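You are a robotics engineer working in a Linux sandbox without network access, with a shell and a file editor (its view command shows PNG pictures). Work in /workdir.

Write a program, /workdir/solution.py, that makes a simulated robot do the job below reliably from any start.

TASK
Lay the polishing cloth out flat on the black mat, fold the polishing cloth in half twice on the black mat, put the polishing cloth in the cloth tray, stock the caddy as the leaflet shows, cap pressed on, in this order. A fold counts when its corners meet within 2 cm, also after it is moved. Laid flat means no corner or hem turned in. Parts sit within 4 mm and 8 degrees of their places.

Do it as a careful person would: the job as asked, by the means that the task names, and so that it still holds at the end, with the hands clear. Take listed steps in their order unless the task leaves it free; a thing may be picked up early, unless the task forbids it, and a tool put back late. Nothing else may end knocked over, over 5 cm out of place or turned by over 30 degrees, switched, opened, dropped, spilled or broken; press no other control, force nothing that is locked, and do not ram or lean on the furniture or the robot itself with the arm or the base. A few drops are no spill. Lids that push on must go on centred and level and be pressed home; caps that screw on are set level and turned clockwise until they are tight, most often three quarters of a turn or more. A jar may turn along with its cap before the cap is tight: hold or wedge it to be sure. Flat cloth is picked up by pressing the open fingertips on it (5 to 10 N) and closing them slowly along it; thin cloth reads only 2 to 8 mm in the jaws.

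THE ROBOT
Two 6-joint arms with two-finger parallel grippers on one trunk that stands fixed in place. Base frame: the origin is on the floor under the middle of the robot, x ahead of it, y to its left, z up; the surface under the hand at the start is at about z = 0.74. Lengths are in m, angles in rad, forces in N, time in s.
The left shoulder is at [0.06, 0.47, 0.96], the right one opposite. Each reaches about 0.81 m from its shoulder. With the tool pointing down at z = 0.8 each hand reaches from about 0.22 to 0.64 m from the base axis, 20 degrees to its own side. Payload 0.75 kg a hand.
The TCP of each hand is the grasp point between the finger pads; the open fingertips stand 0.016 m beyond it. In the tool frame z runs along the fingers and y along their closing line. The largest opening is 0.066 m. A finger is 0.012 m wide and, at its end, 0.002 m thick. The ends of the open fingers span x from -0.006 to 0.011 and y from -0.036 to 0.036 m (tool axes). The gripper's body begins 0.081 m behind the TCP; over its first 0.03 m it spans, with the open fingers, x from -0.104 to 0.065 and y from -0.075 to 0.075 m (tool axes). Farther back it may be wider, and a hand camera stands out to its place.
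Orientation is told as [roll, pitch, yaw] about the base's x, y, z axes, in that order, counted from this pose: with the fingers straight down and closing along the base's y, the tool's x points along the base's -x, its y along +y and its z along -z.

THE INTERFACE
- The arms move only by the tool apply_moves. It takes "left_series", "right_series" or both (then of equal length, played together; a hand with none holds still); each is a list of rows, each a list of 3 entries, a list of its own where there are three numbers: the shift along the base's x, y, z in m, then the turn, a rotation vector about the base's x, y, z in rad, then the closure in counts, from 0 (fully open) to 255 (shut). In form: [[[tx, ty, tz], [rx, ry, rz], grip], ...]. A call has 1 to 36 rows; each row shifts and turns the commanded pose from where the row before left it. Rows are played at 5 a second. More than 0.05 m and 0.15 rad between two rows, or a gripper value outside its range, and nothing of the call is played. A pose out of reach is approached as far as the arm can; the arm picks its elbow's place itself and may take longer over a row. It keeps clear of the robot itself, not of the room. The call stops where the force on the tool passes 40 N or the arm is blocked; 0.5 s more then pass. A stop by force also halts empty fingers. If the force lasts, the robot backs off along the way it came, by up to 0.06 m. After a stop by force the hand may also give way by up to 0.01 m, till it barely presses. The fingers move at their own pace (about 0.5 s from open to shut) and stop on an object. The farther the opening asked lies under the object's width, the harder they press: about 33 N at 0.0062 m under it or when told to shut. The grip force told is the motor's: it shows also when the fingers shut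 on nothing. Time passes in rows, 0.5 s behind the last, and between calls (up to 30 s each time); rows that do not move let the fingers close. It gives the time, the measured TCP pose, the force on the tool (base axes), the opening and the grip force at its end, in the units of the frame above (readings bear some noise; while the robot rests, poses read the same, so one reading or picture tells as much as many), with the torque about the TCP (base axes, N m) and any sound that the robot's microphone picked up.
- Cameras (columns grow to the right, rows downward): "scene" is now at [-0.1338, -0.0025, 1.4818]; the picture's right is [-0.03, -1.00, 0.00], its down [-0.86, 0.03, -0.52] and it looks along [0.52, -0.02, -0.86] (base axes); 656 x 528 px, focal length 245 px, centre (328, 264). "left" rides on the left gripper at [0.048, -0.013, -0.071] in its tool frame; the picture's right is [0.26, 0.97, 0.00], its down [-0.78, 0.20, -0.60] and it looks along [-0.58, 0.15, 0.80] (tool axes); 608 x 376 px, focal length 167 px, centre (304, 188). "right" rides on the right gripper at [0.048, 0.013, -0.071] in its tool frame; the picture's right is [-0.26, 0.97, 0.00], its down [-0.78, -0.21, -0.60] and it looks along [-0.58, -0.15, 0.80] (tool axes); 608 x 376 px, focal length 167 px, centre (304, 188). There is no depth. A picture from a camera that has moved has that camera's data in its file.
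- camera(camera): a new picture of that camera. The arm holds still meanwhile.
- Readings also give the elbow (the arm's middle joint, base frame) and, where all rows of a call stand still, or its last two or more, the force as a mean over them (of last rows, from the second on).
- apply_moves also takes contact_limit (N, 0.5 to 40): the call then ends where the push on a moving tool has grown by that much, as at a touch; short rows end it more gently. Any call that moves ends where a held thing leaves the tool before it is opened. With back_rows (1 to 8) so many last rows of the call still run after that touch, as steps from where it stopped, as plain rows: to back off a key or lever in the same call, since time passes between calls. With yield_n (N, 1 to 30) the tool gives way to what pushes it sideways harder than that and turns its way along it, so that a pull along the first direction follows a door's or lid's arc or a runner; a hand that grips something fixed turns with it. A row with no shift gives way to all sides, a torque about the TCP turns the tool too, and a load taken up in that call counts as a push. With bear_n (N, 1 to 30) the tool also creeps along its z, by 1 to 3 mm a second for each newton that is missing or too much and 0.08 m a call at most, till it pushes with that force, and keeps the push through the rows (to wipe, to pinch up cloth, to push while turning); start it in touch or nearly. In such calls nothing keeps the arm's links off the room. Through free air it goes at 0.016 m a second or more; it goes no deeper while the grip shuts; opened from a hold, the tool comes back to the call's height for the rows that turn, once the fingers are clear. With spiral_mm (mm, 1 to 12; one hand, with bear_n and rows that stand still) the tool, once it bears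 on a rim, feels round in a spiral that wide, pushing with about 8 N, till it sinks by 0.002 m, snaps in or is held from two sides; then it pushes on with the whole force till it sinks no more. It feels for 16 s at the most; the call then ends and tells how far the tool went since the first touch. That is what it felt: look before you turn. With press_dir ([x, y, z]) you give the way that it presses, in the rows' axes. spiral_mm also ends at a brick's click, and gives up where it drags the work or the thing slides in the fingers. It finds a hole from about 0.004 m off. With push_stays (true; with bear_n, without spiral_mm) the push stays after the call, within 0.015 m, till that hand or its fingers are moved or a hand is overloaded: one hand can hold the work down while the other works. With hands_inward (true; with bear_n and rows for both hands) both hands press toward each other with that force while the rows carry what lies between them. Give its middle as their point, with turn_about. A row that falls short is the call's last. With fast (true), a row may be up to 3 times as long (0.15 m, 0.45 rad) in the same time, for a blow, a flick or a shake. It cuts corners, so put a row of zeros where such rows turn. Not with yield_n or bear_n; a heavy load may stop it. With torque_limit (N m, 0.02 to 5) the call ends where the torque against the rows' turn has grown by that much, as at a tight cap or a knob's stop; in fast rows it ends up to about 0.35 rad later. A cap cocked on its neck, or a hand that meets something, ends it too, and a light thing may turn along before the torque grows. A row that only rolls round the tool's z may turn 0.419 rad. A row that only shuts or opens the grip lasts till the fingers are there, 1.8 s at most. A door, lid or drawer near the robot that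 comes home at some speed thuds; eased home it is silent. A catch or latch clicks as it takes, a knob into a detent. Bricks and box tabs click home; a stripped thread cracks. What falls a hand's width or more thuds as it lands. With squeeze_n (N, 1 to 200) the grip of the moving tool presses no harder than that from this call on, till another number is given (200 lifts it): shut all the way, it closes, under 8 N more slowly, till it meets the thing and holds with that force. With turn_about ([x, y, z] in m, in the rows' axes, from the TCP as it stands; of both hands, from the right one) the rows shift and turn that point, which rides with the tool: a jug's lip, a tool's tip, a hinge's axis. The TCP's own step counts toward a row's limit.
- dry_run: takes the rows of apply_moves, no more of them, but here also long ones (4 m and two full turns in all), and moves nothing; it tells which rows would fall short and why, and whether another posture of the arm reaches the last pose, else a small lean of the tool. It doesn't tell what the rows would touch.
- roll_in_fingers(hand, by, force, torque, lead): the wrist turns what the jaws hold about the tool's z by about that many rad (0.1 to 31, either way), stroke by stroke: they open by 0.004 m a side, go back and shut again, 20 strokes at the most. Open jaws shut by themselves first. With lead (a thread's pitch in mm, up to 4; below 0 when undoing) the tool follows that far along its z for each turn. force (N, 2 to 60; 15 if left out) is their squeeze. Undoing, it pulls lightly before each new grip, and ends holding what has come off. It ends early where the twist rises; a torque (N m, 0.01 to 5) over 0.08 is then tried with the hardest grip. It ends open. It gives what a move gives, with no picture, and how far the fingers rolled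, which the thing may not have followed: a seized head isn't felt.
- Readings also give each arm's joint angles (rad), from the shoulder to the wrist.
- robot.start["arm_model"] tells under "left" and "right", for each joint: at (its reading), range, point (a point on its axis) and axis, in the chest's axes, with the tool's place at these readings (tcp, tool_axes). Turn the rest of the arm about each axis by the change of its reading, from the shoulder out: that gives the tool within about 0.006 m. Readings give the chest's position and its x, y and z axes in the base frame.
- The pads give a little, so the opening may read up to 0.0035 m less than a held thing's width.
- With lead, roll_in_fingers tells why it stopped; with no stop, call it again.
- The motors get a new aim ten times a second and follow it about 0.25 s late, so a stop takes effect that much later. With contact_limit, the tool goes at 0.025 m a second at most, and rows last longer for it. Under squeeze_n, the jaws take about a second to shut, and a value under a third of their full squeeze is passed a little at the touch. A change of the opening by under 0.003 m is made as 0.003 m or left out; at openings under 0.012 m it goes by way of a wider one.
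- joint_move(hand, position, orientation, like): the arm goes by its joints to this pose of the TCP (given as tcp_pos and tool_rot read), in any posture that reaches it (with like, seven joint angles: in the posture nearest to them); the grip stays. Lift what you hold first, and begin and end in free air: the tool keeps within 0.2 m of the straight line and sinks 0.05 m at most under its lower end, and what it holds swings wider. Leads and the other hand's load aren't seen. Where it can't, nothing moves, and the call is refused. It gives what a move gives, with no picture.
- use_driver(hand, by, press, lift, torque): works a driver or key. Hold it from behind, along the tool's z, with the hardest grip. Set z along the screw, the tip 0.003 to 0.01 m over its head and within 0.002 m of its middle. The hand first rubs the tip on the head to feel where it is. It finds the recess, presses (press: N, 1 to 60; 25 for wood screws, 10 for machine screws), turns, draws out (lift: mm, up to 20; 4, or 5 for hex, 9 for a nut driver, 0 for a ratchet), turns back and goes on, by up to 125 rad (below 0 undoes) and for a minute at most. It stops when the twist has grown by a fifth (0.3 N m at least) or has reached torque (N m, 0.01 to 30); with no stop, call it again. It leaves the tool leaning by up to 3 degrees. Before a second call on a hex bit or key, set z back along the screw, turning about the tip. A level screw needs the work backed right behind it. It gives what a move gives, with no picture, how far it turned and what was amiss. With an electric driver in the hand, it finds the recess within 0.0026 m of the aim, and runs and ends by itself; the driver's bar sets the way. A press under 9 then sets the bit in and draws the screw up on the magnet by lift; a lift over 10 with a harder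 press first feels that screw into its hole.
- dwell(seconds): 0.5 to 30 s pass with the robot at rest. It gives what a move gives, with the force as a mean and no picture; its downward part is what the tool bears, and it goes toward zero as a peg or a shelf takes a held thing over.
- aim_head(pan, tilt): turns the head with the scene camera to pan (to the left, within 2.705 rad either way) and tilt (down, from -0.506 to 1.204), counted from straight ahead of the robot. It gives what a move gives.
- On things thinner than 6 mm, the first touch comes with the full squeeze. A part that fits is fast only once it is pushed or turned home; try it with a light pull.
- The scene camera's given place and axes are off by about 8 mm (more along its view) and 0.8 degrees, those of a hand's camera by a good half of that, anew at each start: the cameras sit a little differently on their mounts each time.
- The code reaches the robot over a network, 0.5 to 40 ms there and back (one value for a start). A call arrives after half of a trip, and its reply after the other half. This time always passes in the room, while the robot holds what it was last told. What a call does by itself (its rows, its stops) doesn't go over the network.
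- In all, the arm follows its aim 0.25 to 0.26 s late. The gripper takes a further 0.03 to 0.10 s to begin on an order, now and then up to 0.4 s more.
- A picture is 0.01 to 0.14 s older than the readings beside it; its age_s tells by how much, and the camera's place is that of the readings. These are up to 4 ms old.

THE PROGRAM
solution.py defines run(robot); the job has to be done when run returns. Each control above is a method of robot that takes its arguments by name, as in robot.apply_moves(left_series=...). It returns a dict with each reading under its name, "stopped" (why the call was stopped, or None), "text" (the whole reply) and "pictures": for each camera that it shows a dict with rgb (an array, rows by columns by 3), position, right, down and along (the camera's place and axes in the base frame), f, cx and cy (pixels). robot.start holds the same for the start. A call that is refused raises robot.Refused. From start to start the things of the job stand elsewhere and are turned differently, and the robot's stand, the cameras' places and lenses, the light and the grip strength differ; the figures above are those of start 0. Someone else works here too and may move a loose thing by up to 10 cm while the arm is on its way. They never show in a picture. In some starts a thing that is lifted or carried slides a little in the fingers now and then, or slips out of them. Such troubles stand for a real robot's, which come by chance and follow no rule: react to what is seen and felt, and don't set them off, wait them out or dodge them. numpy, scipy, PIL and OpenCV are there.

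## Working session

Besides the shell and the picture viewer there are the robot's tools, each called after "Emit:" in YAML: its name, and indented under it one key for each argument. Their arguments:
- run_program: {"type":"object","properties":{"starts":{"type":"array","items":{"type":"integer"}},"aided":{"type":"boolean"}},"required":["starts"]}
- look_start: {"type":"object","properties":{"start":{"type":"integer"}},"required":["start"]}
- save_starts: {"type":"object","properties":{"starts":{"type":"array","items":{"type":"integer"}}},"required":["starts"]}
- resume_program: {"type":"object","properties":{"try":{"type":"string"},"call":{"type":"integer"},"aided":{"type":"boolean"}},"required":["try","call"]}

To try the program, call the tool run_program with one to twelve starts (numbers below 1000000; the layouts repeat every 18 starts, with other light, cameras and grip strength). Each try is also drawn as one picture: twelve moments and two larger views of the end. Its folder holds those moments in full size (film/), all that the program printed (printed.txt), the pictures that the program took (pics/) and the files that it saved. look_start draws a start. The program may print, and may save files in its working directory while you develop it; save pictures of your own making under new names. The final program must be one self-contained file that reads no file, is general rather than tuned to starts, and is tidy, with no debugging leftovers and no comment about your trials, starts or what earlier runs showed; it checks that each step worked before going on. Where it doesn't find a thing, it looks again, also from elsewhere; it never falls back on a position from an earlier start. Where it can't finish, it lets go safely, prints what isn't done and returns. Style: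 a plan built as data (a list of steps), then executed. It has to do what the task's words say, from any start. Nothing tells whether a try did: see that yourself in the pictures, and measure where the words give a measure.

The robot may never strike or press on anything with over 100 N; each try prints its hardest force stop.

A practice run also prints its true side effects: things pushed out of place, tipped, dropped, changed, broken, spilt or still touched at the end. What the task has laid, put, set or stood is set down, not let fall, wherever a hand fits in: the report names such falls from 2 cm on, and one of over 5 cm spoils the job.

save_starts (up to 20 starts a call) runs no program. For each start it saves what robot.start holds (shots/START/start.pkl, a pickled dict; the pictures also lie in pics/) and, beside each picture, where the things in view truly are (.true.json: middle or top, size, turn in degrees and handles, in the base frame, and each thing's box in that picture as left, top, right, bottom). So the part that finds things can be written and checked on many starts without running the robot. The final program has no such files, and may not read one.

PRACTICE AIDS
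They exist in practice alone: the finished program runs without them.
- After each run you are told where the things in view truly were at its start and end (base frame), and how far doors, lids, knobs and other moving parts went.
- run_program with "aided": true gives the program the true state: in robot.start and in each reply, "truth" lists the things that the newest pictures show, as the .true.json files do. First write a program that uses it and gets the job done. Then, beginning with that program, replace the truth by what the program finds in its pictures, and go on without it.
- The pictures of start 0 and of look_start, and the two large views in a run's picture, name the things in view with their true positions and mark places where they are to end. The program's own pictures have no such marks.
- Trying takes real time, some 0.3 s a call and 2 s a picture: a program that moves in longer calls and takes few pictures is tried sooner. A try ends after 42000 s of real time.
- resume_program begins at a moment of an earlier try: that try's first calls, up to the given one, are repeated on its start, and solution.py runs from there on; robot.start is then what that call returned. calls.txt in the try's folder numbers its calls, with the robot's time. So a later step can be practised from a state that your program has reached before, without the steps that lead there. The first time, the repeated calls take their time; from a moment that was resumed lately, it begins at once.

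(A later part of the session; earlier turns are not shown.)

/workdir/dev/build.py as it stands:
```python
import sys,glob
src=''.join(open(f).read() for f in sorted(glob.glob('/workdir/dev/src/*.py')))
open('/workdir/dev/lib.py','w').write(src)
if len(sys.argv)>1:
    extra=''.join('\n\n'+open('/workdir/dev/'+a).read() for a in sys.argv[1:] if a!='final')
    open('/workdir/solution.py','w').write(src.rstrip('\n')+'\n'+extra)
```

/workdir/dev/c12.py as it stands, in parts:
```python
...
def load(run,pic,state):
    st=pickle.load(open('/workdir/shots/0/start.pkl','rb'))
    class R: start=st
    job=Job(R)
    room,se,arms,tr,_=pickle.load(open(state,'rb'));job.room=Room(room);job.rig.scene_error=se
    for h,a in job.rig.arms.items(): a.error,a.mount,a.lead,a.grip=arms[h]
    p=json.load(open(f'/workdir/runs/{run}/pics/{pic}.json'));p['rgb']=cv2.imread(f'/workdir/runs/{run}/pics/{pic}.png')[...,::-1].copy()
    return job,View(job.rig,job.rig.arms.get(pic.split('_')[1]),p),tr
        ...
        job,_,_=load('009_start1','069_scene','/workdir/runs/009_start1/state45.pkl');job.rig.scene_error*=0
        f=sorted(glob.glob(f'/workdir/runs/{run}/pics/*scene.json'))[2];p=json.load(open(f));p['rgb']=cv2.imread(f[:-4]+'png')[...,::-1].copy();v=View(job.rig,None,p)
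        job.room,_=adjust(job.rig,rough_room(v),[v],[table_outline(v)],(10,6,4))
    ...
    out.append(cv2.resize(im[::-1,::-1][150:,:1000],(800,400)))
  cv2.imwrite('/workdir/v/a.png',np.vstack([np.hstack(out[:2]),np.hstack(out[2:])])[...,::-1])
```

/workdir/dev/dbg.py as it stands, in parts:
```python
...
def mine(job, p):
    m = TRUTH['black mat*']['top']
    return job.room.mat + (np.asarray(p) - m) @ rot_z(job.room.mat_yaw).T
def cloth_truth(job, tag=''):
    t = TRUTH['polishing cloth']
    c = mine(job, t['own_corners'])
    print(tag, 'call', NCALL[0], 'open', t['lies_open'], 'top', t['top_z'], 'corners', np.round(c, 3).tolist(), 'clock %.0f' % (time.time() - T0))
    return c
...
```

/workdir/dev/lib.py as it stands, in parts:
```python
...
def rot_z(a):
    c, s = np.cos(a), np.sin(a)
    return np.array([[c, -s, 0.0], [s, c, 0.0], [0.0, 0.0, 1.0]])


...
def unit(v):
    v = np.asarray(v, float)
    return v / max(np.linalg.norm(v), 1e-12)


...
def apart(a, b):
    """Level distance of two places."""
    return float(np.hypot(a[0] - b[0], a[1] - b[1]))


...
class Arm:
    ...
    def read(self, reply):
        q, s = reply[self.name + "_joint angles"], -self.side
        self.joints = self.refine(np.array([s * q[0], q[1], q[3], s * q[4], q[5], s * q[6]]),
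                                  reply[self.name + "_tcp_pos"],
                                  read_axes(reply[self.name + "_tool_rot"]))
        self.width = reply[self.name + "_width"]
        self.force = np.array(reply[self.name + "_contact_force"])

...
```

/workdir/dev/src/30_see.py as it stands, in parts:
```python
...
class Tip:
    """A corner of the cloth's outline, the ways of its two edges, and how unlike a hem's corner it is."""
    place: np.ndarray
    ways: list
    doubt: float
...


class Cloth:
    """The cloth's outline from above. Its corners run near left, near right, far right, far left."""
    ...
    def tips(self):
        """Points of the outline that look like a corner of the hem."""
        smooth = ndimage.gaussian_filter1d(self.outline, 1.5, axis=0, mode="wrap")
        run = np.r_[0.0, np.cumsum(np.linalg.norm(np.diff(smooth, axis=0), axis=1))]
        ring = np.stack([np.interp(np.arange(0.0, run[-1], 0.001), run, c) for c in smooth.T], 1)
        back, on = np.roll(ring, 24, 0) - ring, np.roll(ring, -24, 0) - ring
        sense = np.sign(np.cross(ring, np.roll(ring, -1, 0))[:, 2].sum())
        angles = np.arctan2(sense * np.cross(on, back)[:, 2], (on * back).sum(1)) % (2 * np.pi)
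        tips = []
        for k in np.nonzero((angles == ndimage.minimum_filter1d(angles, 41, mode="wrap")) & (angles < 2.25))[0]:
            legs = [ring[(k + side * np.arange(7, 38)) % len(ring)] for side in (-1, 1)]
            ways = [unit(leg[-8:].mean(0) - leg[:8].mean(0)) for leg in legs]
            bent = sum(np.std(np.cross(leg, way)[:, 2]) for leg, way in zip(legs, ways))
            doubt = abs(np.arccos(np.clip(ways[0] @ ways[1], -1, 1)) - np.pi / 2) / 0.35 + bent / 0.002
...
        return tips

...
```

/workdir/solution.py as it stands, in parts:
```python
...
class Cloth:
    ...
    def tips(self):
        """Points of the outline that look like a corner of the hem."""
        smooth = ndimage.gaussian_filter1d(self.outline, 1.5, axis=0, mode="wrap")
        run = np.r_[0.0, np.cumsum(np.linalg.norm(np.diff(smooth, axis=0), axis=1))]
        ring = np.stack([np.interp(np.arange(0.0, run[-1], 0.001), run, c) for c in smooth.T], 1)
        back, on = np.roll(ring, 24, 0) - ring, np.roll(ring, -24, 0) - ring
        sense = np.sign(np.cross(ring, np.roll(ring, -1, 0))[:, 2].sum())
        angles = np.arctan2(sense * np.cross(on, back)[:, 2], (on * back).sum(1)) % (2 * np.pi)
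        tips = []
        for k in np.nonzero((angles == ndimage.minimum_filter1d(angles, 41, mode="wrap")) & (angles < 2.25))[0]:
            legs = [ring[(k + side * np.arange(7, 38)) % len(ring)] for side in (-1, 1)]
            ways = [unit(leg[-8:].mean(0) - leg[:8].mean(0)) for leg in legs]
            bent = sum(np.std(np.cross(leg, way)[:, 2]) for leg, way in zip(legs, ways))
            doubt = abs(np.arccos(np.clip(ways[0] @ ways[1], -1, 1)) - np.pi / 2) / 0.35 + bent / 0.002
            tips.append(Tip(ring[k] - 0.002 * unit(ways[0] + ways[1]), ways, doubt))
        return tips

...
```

Emit:
run_program:
  starts: [3,21,39,12,30,48]
  aided: true

```text
start 3: the program ran to its end; ended at 270 s after 161 calls; force stops 0; side effects: none; picture: runs/016_start3/film.png
truly, at the start (base frame, m): polishing cloth middle [0.396, 0.272, 0.743], its own corners [[0.224, 0.409, 0.741], [0.261, 0.109, 0.743], [0.56, 0.15, 0.751], [0.527, 0.436, 0.741]], 100% lying open; black mat top [0.455, -0.05, 0.742], turned -90.0 degrees; cloth tray top [0.388, -0.415, 0.744], turned -90.0 degrees; cleaning caddy middle [0.555, 0.283, 0.756], turned -100.0 degrees; dropper bottle middle [0.709, -0.347, 0.78], turned -117.0 degrees; dust blower middle [0.411, -0.589, 0.797], turned 131.0 degrees; swab tube middle [0.656, -0.523, 0.78], turned -160.0 degrees; dropper cap middle [0.55, -0.29, 0.75], turned 29.0 degrees; cloth tray middle [0.388, -0.415, 0.752], turned -90.0 degrees
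truly, at the end (base frame, m): polishing cloth middle [0.458, -0.026, 0.743], its own corners [[0.315, 0.128, 0.743], [0.299, -0.16, 0.743], [0.589, -0.183, 0.75], [0.604, 0.11, 0.745]], 99% lying open; black mat top [0.455, -0.05, 0.742], turned -90.0 degrees; cloth tray top [0.388, -0.415, 0.744], turned -90.0 degrees; cleaning caddy middle [0.555, 0.283, 0.756], turned -100.0 degrees; dropper bottle middle [0.709, -0.347, 0.78], turned -117.0 degrees; dust blower middle [0.411, -0.589, 0.797], turned 131.0 degrees; swab tube middle [0.656, -0.523, 0.78], turned -160.0 degrees; dropper cap middle [0.55, -0.29, 0.75], turned 29.0 degrees; cloth tray middle [0.388, -0.415, 0.752], turned -90.0 degrees
variant 4
  pinch ('r', [-3, 4, 8], 8, -0.1) w2.1
look 59 no 0 open 0.99 0.761 edges [304, 302, 268, 301] 0.0855
  pinch ('l', [-1, 1, 3], 9, -0.0) w2.3 ('r', [-1, 0, 4], 7, -0.2) w1.5
  span 0.253 7
   corners [[228, 122, 82], [240, -180, 67], [262, -179, 332], [251, 85, 323]]
   corners [[295, 113, 1], [294, -190, 1], [564, -175, 4], [553, 85, 6]]
look 88 flat 0 open 1.0 0.748 edges [300, 303, 296, 295] 0.0884
  pinch ('l', [0, 1, 2], 10, -0.3) w0.0 ('r', [-1, 0, 4], 7, -0.2) w2.1
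  pinch ('l', [-2, 4, 2], 10, -0.5) w1.9
  span 0.259 6
   corners [[579, 73, 320], [597, -183, 310], [600, -194, 66], [599, 94, 74]]
   corners [[277, 77, 43], [286, -187, 25], [536, -195, 2], [529, 102, 2]]
look 124 flat 0 open 0.99 0.75 edges [291, 289, 291, 298] 0.0858
  pinch ('l', [-4, 3, 2], 8, -0.1) w2.5 ('r', [-1, -1, 4], 7, -0.1) w0.0
  pinch ('r', [-1, -2, 4], 9, 0.1) w2.3
  span 0.271 6
   corners [[179, 128, 98], [261, -141, 54], [254, -179, 350], [252, 87, 325]]
   corners [[299, 130, 1], [282, -140, 1], [556, -177, 27], [555, 88, 11]]
look 161 no 0 open 0.99 0.752 edges [290, 288, 291, 293] 0.0867

start 21: the program ran to its end; ended at 248 s after 152 calls; force stops 0; side effects: none; picture: runs/016_start21/film.png
truly, at the start (base frame, m): polishing cloth middle [0.396, 0.272, 0.743], its own corners [[0.224, 0.409, 0.741], [0.261, 0.109, 0.743], [0.56, 0.15, 0.751], [0.527, 0.436, 0.741]], 100% lying open; black mat top [0.455, -0.05, 0.742], turned -90.0 degrees; cloth tray top [0.388, -0.415, 0.744], turned -90.0 degrees; cleaning caddy middle [0.555, 0.283, 0.756], turned -100.0 degrees; dropper bottle middle [0.709, -0.347, 0.78], turned -117.0 degrees; dust blower middle [0.411, -0.589, 0.797], turned 131.0 degrees; swab tube middle [0.656, -0.523, 0.78], turned -160.0 degrees; dropper cap middle [0.55, -0.29, 0.75], turned 29.0 degrees; cloth tray middle [0.388, -0.415, 0.752], turned -90.0 degrees
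truly, at the end (base frame, m): polishing cloth middle [0.43, -0.05, 0.744], its own corners [[0.27, 0.096, 0.752], [0.288, -0.198, 0.743], [0.583, -0.173, 0.743], [0.539, 0.066, 0.744]], 97% lying open; black mat top [0.455, -0.05, 0.742], turned -90.0 degrees; cloth tray top [0.388, -0.415, 0.744], turned -90.0 degrees; cleaning caddy middle [0.555, 0.283, 0.756], turned -100.0 degrees; dropper bottle middle [0.709, -0.347, 0.78], turned -117.0 degrees; dust blower middle [0.411, -0.589, 0.797], turned 131.0 degrees; swab tube middle [0.656, -0.523, 0.78], turned -160.0 degrees; dropper cap middle [0.55, -0.29, 0.75], turned 29.0 degrees; cloth tray middle [0.388, -0.415, 0.752], turned -90.0 degrees
variant 0
  pinch ('r', [0, 0, 8], 8, -0.1) w2.1
look 55 no 0 open 0.93 0.764 edges [280, 302, 265, 302] 0.0815
  pinch ('l', [-1, 1, 5], 10, -0.0) w2.1 ('r', [-3, 1, 4], 8, -0.2) w2.1
  span 0.22 15
   corners [[223, 115, 81], [236, -187, 68], [253, -158, 320], [245, 55, 317]]
   corners [[274, 120, 1], [275, -183, 1], [551, -166, 1], [551, 52, 1]]
look 80 no 0 open 1.0 0.757 edges [282, 302, 299, 246] 0.0876
  pinch ('l', [-2, 5, 3], 9, 0.8) w1.4 ('r', [2, 1, 4], 8, 0.1) w0.0
  pinch ('r', [-4, -5, 5], 10, -0.8) w2.4
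  span 0.241 6
   corners [[593, 70, 316], [591, -169, 315], [613, -196, 64], [589, 75, 76]]
   corners [[287, 75, 34], [286, -173, 27], [562, -195, 2], [521, 62, 2]]
look 120 no 0 open 0.98 0.757 edges [263, 291, 294, 260] 0.0857
  pinch ('l', [-3, 1, 5], 10, -0.3) w3.9 ('r', [-2, 0, 4], 7, -0.1) w2.1
  span 0.192 12
   corners [[220, 92, 40], [239, -196, 69], [259, -152, 318], [248, 50, 295]]
   corners [[247, 102, 12], [265, -191, 1], [557, -155, 1], [517, 67, 1]]
look 152 no 0 open 0.97 0.757 edges [271, 295, 296, 243] 0.0852

start 39: the program ran to its end; ended at 239 s after 140 calls; force stops 0; side effects: none; picture: runs/016_start39/film.png
truly, at the start (base frame, m): polishing cloth middle [0.396, 0.272, 0.743], its own corners [[0.224, 0.409, 0.741], [0.261, 0.109, 0.743], [0.56, 0.15, 0.751], [0.527, 0.436, 0.741]], 100% lying open; black mat top [0.455, -0.05, 0.742], turned -90.0 degrees; cloth tray top [0.388, -0.415, 0.744], turned -90.0 degrees; cleaning caddy middle [0.555, 0.283, 0.756], turned -100.0 degrees; dropper bottle middle [0.709, -0.347, 0.78], turned -117.0 degrees; dust blower middle [0.411, -0.589, 0.797], turned 131.0 degrees; swab tube middle [0.656, -0.523, 0.78], turned -160.0 degrees; dropper cap middle [0.55, -0.29, 0.75], turned 29.0 degrees; cloth tray middle [0.388, -0.415, 0.752], turned -90.0 degrees
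truly, at the end (base frame, m): polishing cloth middle [0.45, -0.039, 0.743], its own corners [[0.281, 0.087, 0.743], [0.342, -0.172, 0.743], [0.595, -0.161, 0.743], [0.565, 0.112, 0.743]], 97% lying open; black mat top [0.455, -0.05, 0.742], turned -90.0 degrees; cloth tray top [0.388, -0.415, 0.744], turned -90.0 degrees; cleaning caddy middle [0.555, 0.283, 0.756], turned -100.0 degrees; dropper bottle middle [0.709, -0.347, 0.78], turned -117.0 degrees; dust blower middle [0.411, -0.589, 0.797], turned 131.0 degrees; swab tube middle [0.656, -0.523, 0.78], turned -160.0 degrees; dropper cap middle [0.55, -0.29, 0.75], turned 29.0 degrees; cloth tray middle [0.388, -0.415, 0.752], turned -90.0 degrees
variant 3
  pinch ('r', [1, 0, 8], 6, 0.1) w2.0
look 57 no 0 open 0.97 0.762 edges [303, 302, 261, 301] 0.0846
  pinch ('l', [1, -1, 4], 8, 0.1) w2.4 ('r', [-4, -1, 4], 8, -0.1) w2.0
  span 0.22 15
   corners [[229, 112, 76], [236, -190, 75], [250, -171, 327], [247, 58, 315]]
   corners [[272, 117, 1], [284, -186, 1], [553, -163, 1], [555, 57, 1]]
look 86 flat 0 open 1.0 0.75 edges [288, 300, 299, 278] 0.0883
  pinch ('l', [0, 3, 2], 11, 0.3) w2.4 ('r', [-2, -1, 4], 9, -0.3) w1.6
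  span 0.24 5
   corners [[596, 76, 315], [614, -173, 308], [588, -205, 71], [598, 70, 66]]
   corners [[286, 82, 28], [299, -172, 25], [499, -200, 1], [555, 64, 1]]
look 112 no 0 open 0.93 0.764 edges [284, 268, 210, 271] 0.0818
   [call 122 stopped: stopped in row 6 (right hand): the held thing left the tool; the commanded pose is now the measured one]
  pinch ('l', [1, -1, 4], 7, -0.1) w2.4 ('r', [-3, -2, 3], 9, -0.4) w1.6
  span 0.227 6
   corners [[240, 88, 77], [243, -180, 116], [256, -174, 305], [222, 67, 333]]
   corners [[273, 91, 3], [320, -170, 1], [564, -179, 1], [527, 71, 13]]
look 140 no 0 open 0.97 0.757 edges [285, 266, 253, 275] 0.0844

start 12: the program ran to its end; ended at 238 s after 144 calls; force stops 0; side effects: none; picture: runs/016_start12/film.png
truly, at the start (base frame, m): polishing cloth middle [0.349, 0.283, 0.74], its own corners [[0.189, 0.424, 0.716], [0.208, 0.123, 0.741], [0.51, 0.147, 0.742], [0.481, 0.448, 0.741]], 100% lying open; black mat top [0.455, -0.1, 0.742], turned -90.0 degrees; cloth tray top [0.368, -0.452, 0.744], turned -88.0 degrees; cleaning caddy middle [0.593, 0.322, 0.756], turned -171.0 degrees; dropper bottle middle [0.646, -0.459, 0.78], turned 123.0 degrees; dust blower middle [0.528, -0.578, 0.797], turned 176.0 degrees; swab tube middle [0.45, -0.627, 0.78], turned -31.0 degrees; cloth tray middle [0.368, -0.452, 0.752], turned -88.0 degrees
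truly, at the end (base frame, m): polishing cloth middle [0.464, -0.086, 0.743], its own corners [[0.309, 0.066, 0.744], [0.363, -0.194, 0.743], [0.606, -0.226, 0.743], [0.603, 0.068, 0.745]], 99% lying open; black mat top [0.455, -0.1, 0.742], turned -90.0 degrees; cloth tray top [0.368, -0.452, 0.744], turned -88.0 degrees; cleaning caddy middle [0.593, 0.322, 0.756], turned -171.0 degrees; dropper bottle middle [0.646, -0.459, 0.78], turned 123.0 degrees; dust blower middle [0.528, -0.578, 0.797], turned 176.0 degrees; swab tube middle [0.45, -0.627, 0.78], turned -31.0 degrees; dropper cap middle [0.686, -0.524, 0.75], turned -96.0 degrees; cloth tray middle [0.368, -0.452, 0.752], turned -88.0 degrees
variant 1
  pinch ('r', [1, -1, 7], 9, -0.2) w2.2
look 57 no 0 open 0.98 0.763 edges [304, 301, 264, 301] 0.0852
  pinch ('l', [-4, 1, 4], 6, 0.1) w2.2 ('r', [-3, -1, 3], 8, 0.0) w2.0
  span 0.256 7
   corners [[223, 62, 90], [243, -238, 89], [257, -235, 332], [241, 39, 327]]
   corners [[293, 67, 1], [286, -236, 1], [558, -236, 5], [546, 38, 7]]
look 86 flat 0 open 1.0 0.755 edges [302, 303, 275, 296] 0.0869
  pinch ('l', [-3, 3, 2], 9, -0.8) w2.0 ('r', [-2, -1, 3], 7, -0.4) w2.4
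  span 0.258 4
   corners [[600, 31, 319], [604, -233, 311], [629, -281, 81], [612, 12, 42]]
   corners [[290, 32, 36], [291, -234, 18], [540, -267, 2], [559, 28, 4]]
look 114 no 0 open 1.0 0.752 edges [293, 294, 293, 297] 0.0879
  pinch ('l', [-1, 2, 4], 9, 0.2) w2.2 ('r', [1, -1, 3], 6, 0.2) w2.7
  span 0.246 6
   corners [[179, 66, 99], [227, -223, 71], [243, -232, 337], [247, 27, 329]]
   corners [[283, 57, 2], [333, -203, 1], [547, -228, 11], [550, 29, 10]]
look 144 no 0 open 0.99 0.753 edges [294, 266, 245, 294] 0.0864

start 30: the program ran to its end; ended at 230 s after 135 calls; force stops 0; side effects: none; picture: runs/016_start30/film.png
truly, at the start (base frame, m): polishing cloth middle [0.349, 0.283, 0.74], its own corners [[0.189, 0.424, 0.716], [0.208, 0.123, 0.741], [0.51, 0.147, 0.742], [0.481, 0.448, 0.741]], 100% lying open; black mat top [0.455, -0.1, 0.742], turned -90.0 degrees; cloth tray top [0.368, -0.452, 0.744], turned -88.0 degrees; cleaning caddy middle [0.593, 0.322, 0.756], turned -171.0 degrees; dropper bottle middle [0.646, -0.459, 0.78], turned 123.0 degrees; dust blower middle [0.528, -0.578, 0.797], turned 176.0 degrees; swab tube middle [0.45, -0.627, 0.78], turned -31.0 degrees; dropper cap middle [0.686, -0.524, 0.75], turned -96.0 degrees; cloth tray middle [0.368, -0.452, 0.752], turned -88.0 degrees
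truly, at the end (base frame, m): polishing cloth middle [0.45, -0.09, 0.743], its own corners [[0.297, 0.06, 0.743], [0.298, -0.225, 0.743], [0.596, -0.231, 0.745], [0.59, 0.055, 0.748]], 99% lying open; black mat top [0.455, -0.1, 0.742], turned -90.0 degrees; cloth tray top [0.368, -0.452, 0.744], turned -88.0 degrees; cleaning caddy middle [0.593, 0.322, 0.756], turned -171.0 degrees; dropper bottle middle [0.646, -0.459, 0.78], turned 123.0 degrees; dust blower middle [0.528, -0.578, 0.797], turned 176.0 degrees; swab tube middle [0.45, -0.627, 0.78], turned -31.0 degrees; dropper cap middle [0.686, -0.524, 0.75], turned -96.0 degrees; cloth tray middle [0.368, -0.452, 0.752], turned -88.0 degrees
variant 2
  pinch ('r', [1, 2, 7], 9, -0.1) w1.9
look 58 no 0 open 0.98 0.762 edges [305, 302, 269, 302] 0.0862
   [call 65 stopped: stopped in row 6 (right hand): the held thing left the tool; the commanded pose is now the measured one]
  pinch ('l', [-1, 1, 5], 9, -0.4) w1.9 ('r', [-1, -1, 3], 8, -0.3) w2.6
  span 0.221 9
   corners [[272, 32, 74], [229, -262, 95], [263, -218, 328], [254, 9, 337]]
   corners [[304, 50, 1], [273, -251, 1], [567, -213, 2], [555, 13, 23]]
look 83 flat 0 open 1.0 0.755 edges [302, 301, 297, 285] 0.0888
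  pinch ('l', [0, 0, 2], 10, 0.0) w2.2 ('r', [-2, -3, 3], 9, -0.7) w1.6
  span 0.225 6
   corners [[598, 6, 298], [605, -221, 304], [602, -227, 68], [608, 55, 87]]
   corners [[275, 16, 18], [291, -229, 16], [536, -240, 1], [553, 47, 5]]
look 110 no 0 open 0.94 0.758 edges [295, 272, 272, 287] 0.0840
  pinch ('l', [-2, 0, 5], 8, -0.1) w2.6 ('r', [-4, -1, 3], 8, -0.2) w2.9
  span 0.218 11
   corners [[236, 59, 96], [245, -220, 82], [271, -219, 326], [250, 24, 328]]
   corners [[309, 72, 1], [284, -214, 1], [575, -217, 6], [553, 25, 16]]
look 135 flat 0 open 0.99 0.754 edges [293, 285, 298, 286] 0.0861

start 48: the program ran to its end; ended at 184 s after 109 calls; force stops 0; side effects: none; picture: runs/016_start48/film.png
truly, at the start (base frame, m): polishing cloth middle [0.349, 0.283, 0.74], its own corners [[0.189, 0.424, 0.716], [0.208, 0.123, 0.741], [0.51, 0.147, 0.742], [0.481, 0.448, 0.741]], 100% lying open; black mat top [0.455, -0.1, 0.742], turned -90.0 degrees; cloth tray top [0.368, -0.452, 0.744], turned -88.0 degrees; cleaning caddy middle [0.593, 0.322, 0.756], turned -171.0 degrees; dropper bottle middle [0.646, -0.459, 0.78], turned 123.0 degrees; dust blower middle [0.528, -0.578, 0.797], turned 176.0 degrees; swab tube middle [0.45, -0.627, 0.78], turned -31.0 degrees; dropper cap middle [0.686, -0.524, 0.75], turned -96.0 degrees; cloth tray middle [0.368, -0.452, 0.752], turned -88.0 degrees
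truly, at the end (base frame, m): polishing cloth middle [0.407, -0.121, 0.743], its own corners [[0.263, 0.041, 0.743], [0.246, -0.246, 0.744], [0.539, -0.281, 0.743], [0.561, 0.012, 0.745]], 99% lying open; black mat top [0.455, -0.1, 0.742], turned -90.0 degrees; cloth tray top [0.368, -0.452, 0.744], turned -88.0 degrees; cleaning caddy middle [0.593, 0.322, 0.756], turned -171.0 degrees; dropper bottle middle [0.646, -0.459, 0.78], turned 123.0 degrees; dust blower middle [0.528, -0.578, 0.797], turned 176.0 degrees; swab tube middle [0.45, -0.627, 0.78], turned -31.0 degrees; dropper cap middle [0.686, -0.524, 0.75], turned -96.0 degrees; cloth tray middle [0.368, -0.452, 0.752], turned -88.0 degrees
variant 5
  pinch ('r', [1, 0, 7], 9, -0.2) w2.1
look 56 no 0 open 0.97 0.764 edges [304, 299, 264, 301] 0.0856
  pinch ('l', [-2, 1, 6], 7, -0.0) w5.7 ('r', [0, -1, 4], 7, 0.1) w1.9
  span 0.219 17
   corners [[255, 48, 75], [225, -245, 82], [255, -220, 325], [253, 16, 318]]
   corners [[280, 71, 1], [269, -232, 1], [565, -214, 3], [561, 14, 10]]
look 84 flat 0 open 1.0 0.748 edges [302, 302, 299, 292] 0.0893
  pinch ('l', [-2, 1, 2], 5, 0.4) w1.8 ('r', [-2, -2, 4], 8, -0.1) w6.1
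  span 0.228 6
   corners [[585, 11, 305], [596, -212, 299], [611, -282, 72], [610, 6, 44]]
   corners [[273, 14, 33], [281, -220, 18], [539, -285, 1], [564, 8, 4]]
look 109 flat 0 open 0.99 0.75 edges [299, 288, 295, 294] 0.0869
ERR TypeError("'NoneType' object is not subscriptable") ['main:1134', 'shake_out:976']
```

```bash
cd /workdir
cat > dev/c13.py <<'E'
from c12 import *
import os,re
out=[]
for run in sys.argv[1].split(','):
    sts=sorted(glob.glob(f'/workdir/runs/{run}/state*.pkl'),key=lambda f:int(re.findall(r'state(\d+)',f)[0]))
    pics=sorted(glob.glob(f'/workdir/runs/{run}/pics/*scene.json'),key=lambda f:int(os.path.basename(f).split('_')[0]))
    calls=[int(l.split()[0]) for l in open(f'/workdir/runs/{run}/calls.txt') if 'camera' in l]
    allp=sorted([f for f in glob.glob(f'/workdir/runs/{run}/pics/*.json') if not os.path.basename(f).startswith('000') and 'true' not in f],key=lambda f:int(os.path.basename(f).split('_')[0]))
    allp=allp[-len(calls):]
    for st in sts[int(sys.argv[2]):int(sys.argv[3])]:
        n=int(re.findall(r'state(\d+)',st)[0])
        if n not in calls: continue
        job,v,tr=load(run,os.path.basename(allp[calls.index(n)])[:-5],st)
        cl=Cloth(v,job.room);im=cl.plan.rgb.clip(0,255).astype(np.uint8).copy()
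        px=lambda p:tuple(((p[:2]-cl.plan.low)/cl.plan.step)[::-1].round().astype(int).tolist())
        m=tr['black mat*']['top'];c=job.room.mat+(np.array(tr['polishing cloth']['own_corners'])-m)@rot_z(job.room.mat_yaw).T
        for p in c: cv2.circle(im,px(p),3,(255,0,0),1)
        u,w=px(cl.centre);im=cv2.getRectSubPix(im,(370,370),(float(u),float(w)))[::-1,::-1].copy()
        tips=cl.tips();tt=[min(tips,key=lambda t:apart(t.place,k)) for k in cl.corners]
        cv2.putText(im,f'{run[9:]}:{n} '+('F' if cl.is_flat else 'n'),(4,14),0,.5,(255,0,0),1)
        cv2.putText(im,' '.join('%.1f/%d'%(t.doubt,getattr(t,'blunt',0)*1e3) for t in tt),(4,362),0,.45,(255,255,255),1);out.append(im)
while len(out)%5: out.append(out[0]*0)
cv2.imwrite('/workdir/v/a.png',np.vstack([np.hstack(out[i:i+5]) for i in range(0,len(out),5)])[...,::-1])
E
python3 - <<'E'
p='/workdir/dev/src/30_see.py';s=open(p).read()
s=s.replace('''            tips.append(Tip(ring[k] - 0.002 * unit(ways[0] + ways[1]), ways, doubt))''','''            steps = np.linalg.lstsq(np.c_[ways[0], -ways[1]], legs[1].mean(0) - legs[0].mean(0), rcond=None)[0]
            blunt = np.linalg.norm(ring - legs[0].mean(0) - steps[0] * ways[0], axis=1).min()
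            tips.append(Tip(ring[k] - 0.002 * unit(ways[0] + ways[1]), ways, doubt, blunt))''').replace("    doubt: float\n","    doubt: float\n    blunt: float\n")
open(p,'w').write(s)
E
python3 dev/build.py; cd dev; python3 c13.py 016_start3,016_start21,016_start39,016_start12,016_start30 1 4
```

```text
(no output)
```

View /workdir/v/a.png

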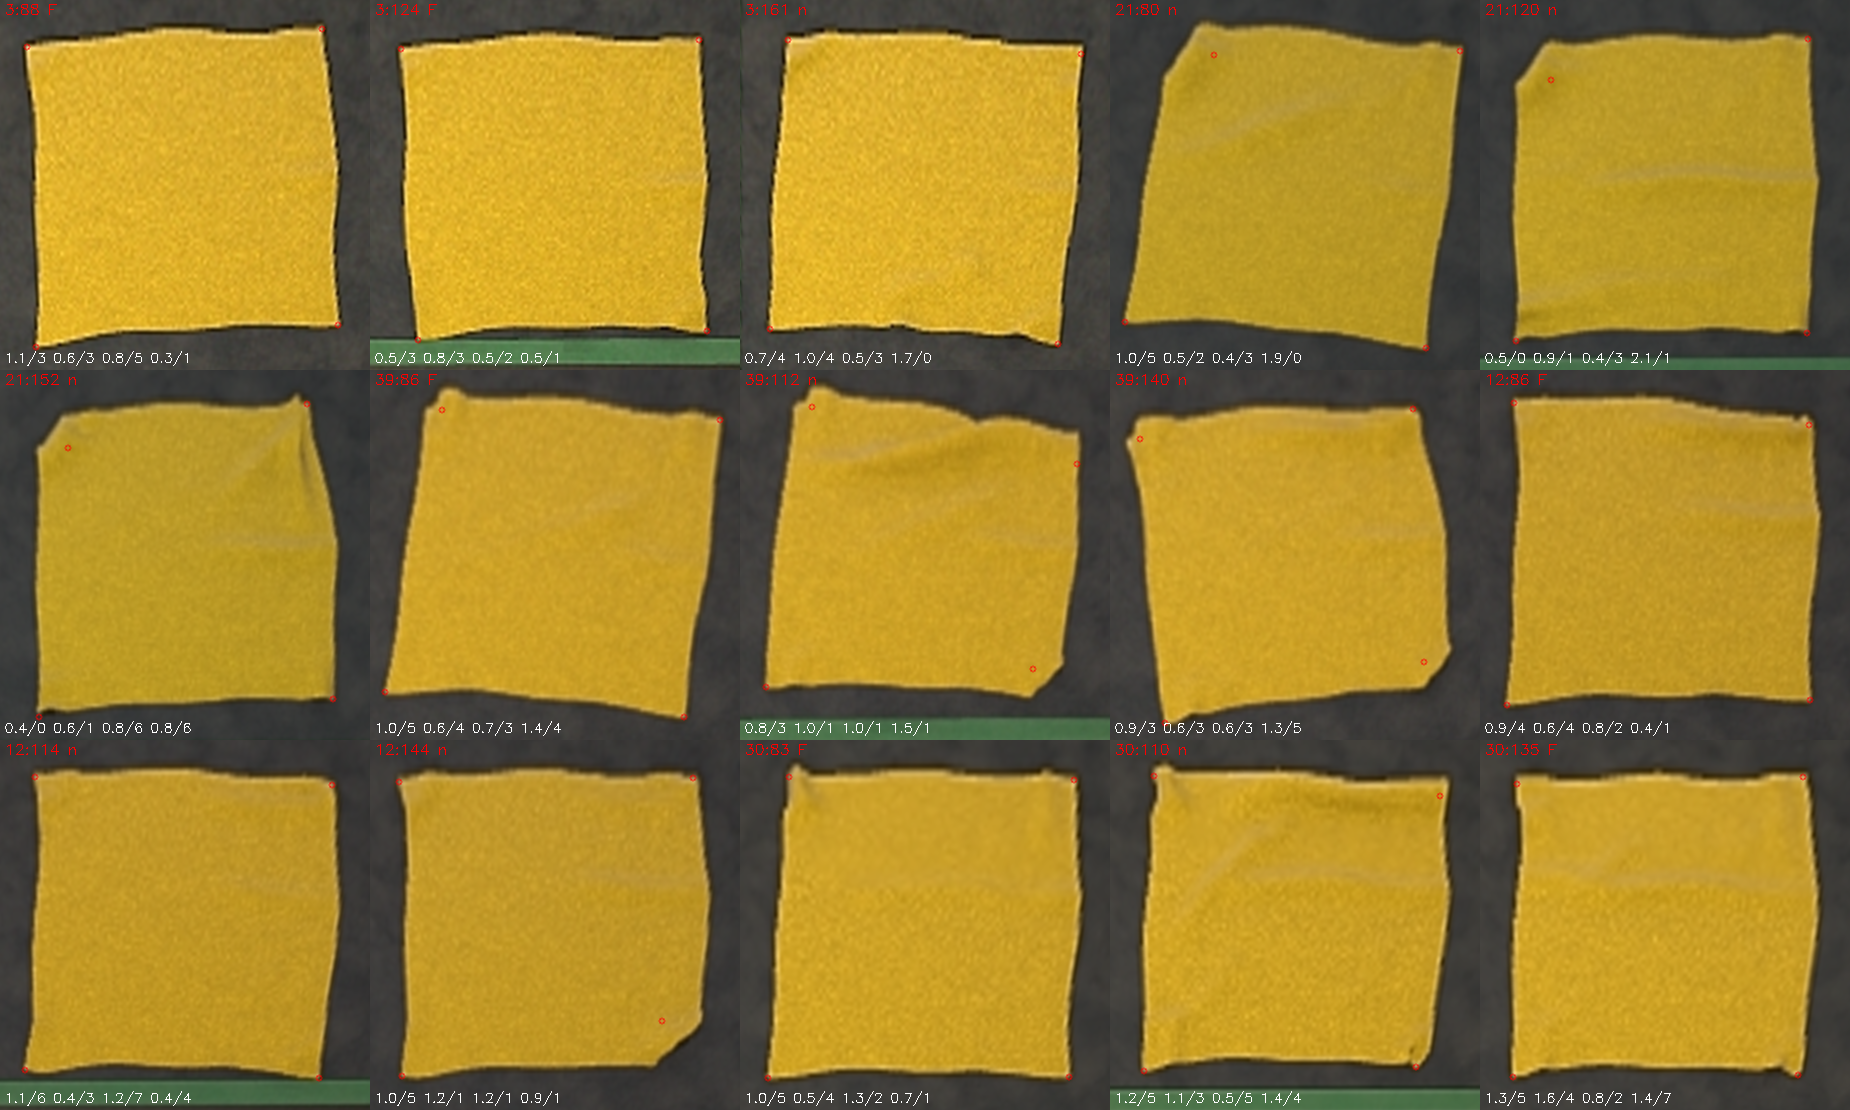

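```bash
cd /workdir; ls dev dev/src; wc -l dev/src/*
```

```text
dev:
build.py
c1.py
c10.py
c11.py
c12.py
c13.py
c2.py
c3.py
c4.py
c5.py
c6.py
c7.py
c8.py
c9.py
c9b.py
cl.py
dbg.py
lib.py
poses.pkl
sheet.py
src
t1.py
x1.py
x10.py
x2.py
x3.py
x4.py
x5.py
x6.py
x7.py
x8.py
x9.py
xh.py
zoom.py

dev/src:
00_base.py
10_arm.py
20_calib.py
25_survey.py
30_see.py
40_cloth.py
   75 dev/src/00_base.py
  325 dev/src/10_arm.py
  191 dev/src/20_calib.py
   69 dev/src/25_survey.py
  126 dev/src/30_see.py
  266 dev/src/40_cloth.py
 1052 total
```

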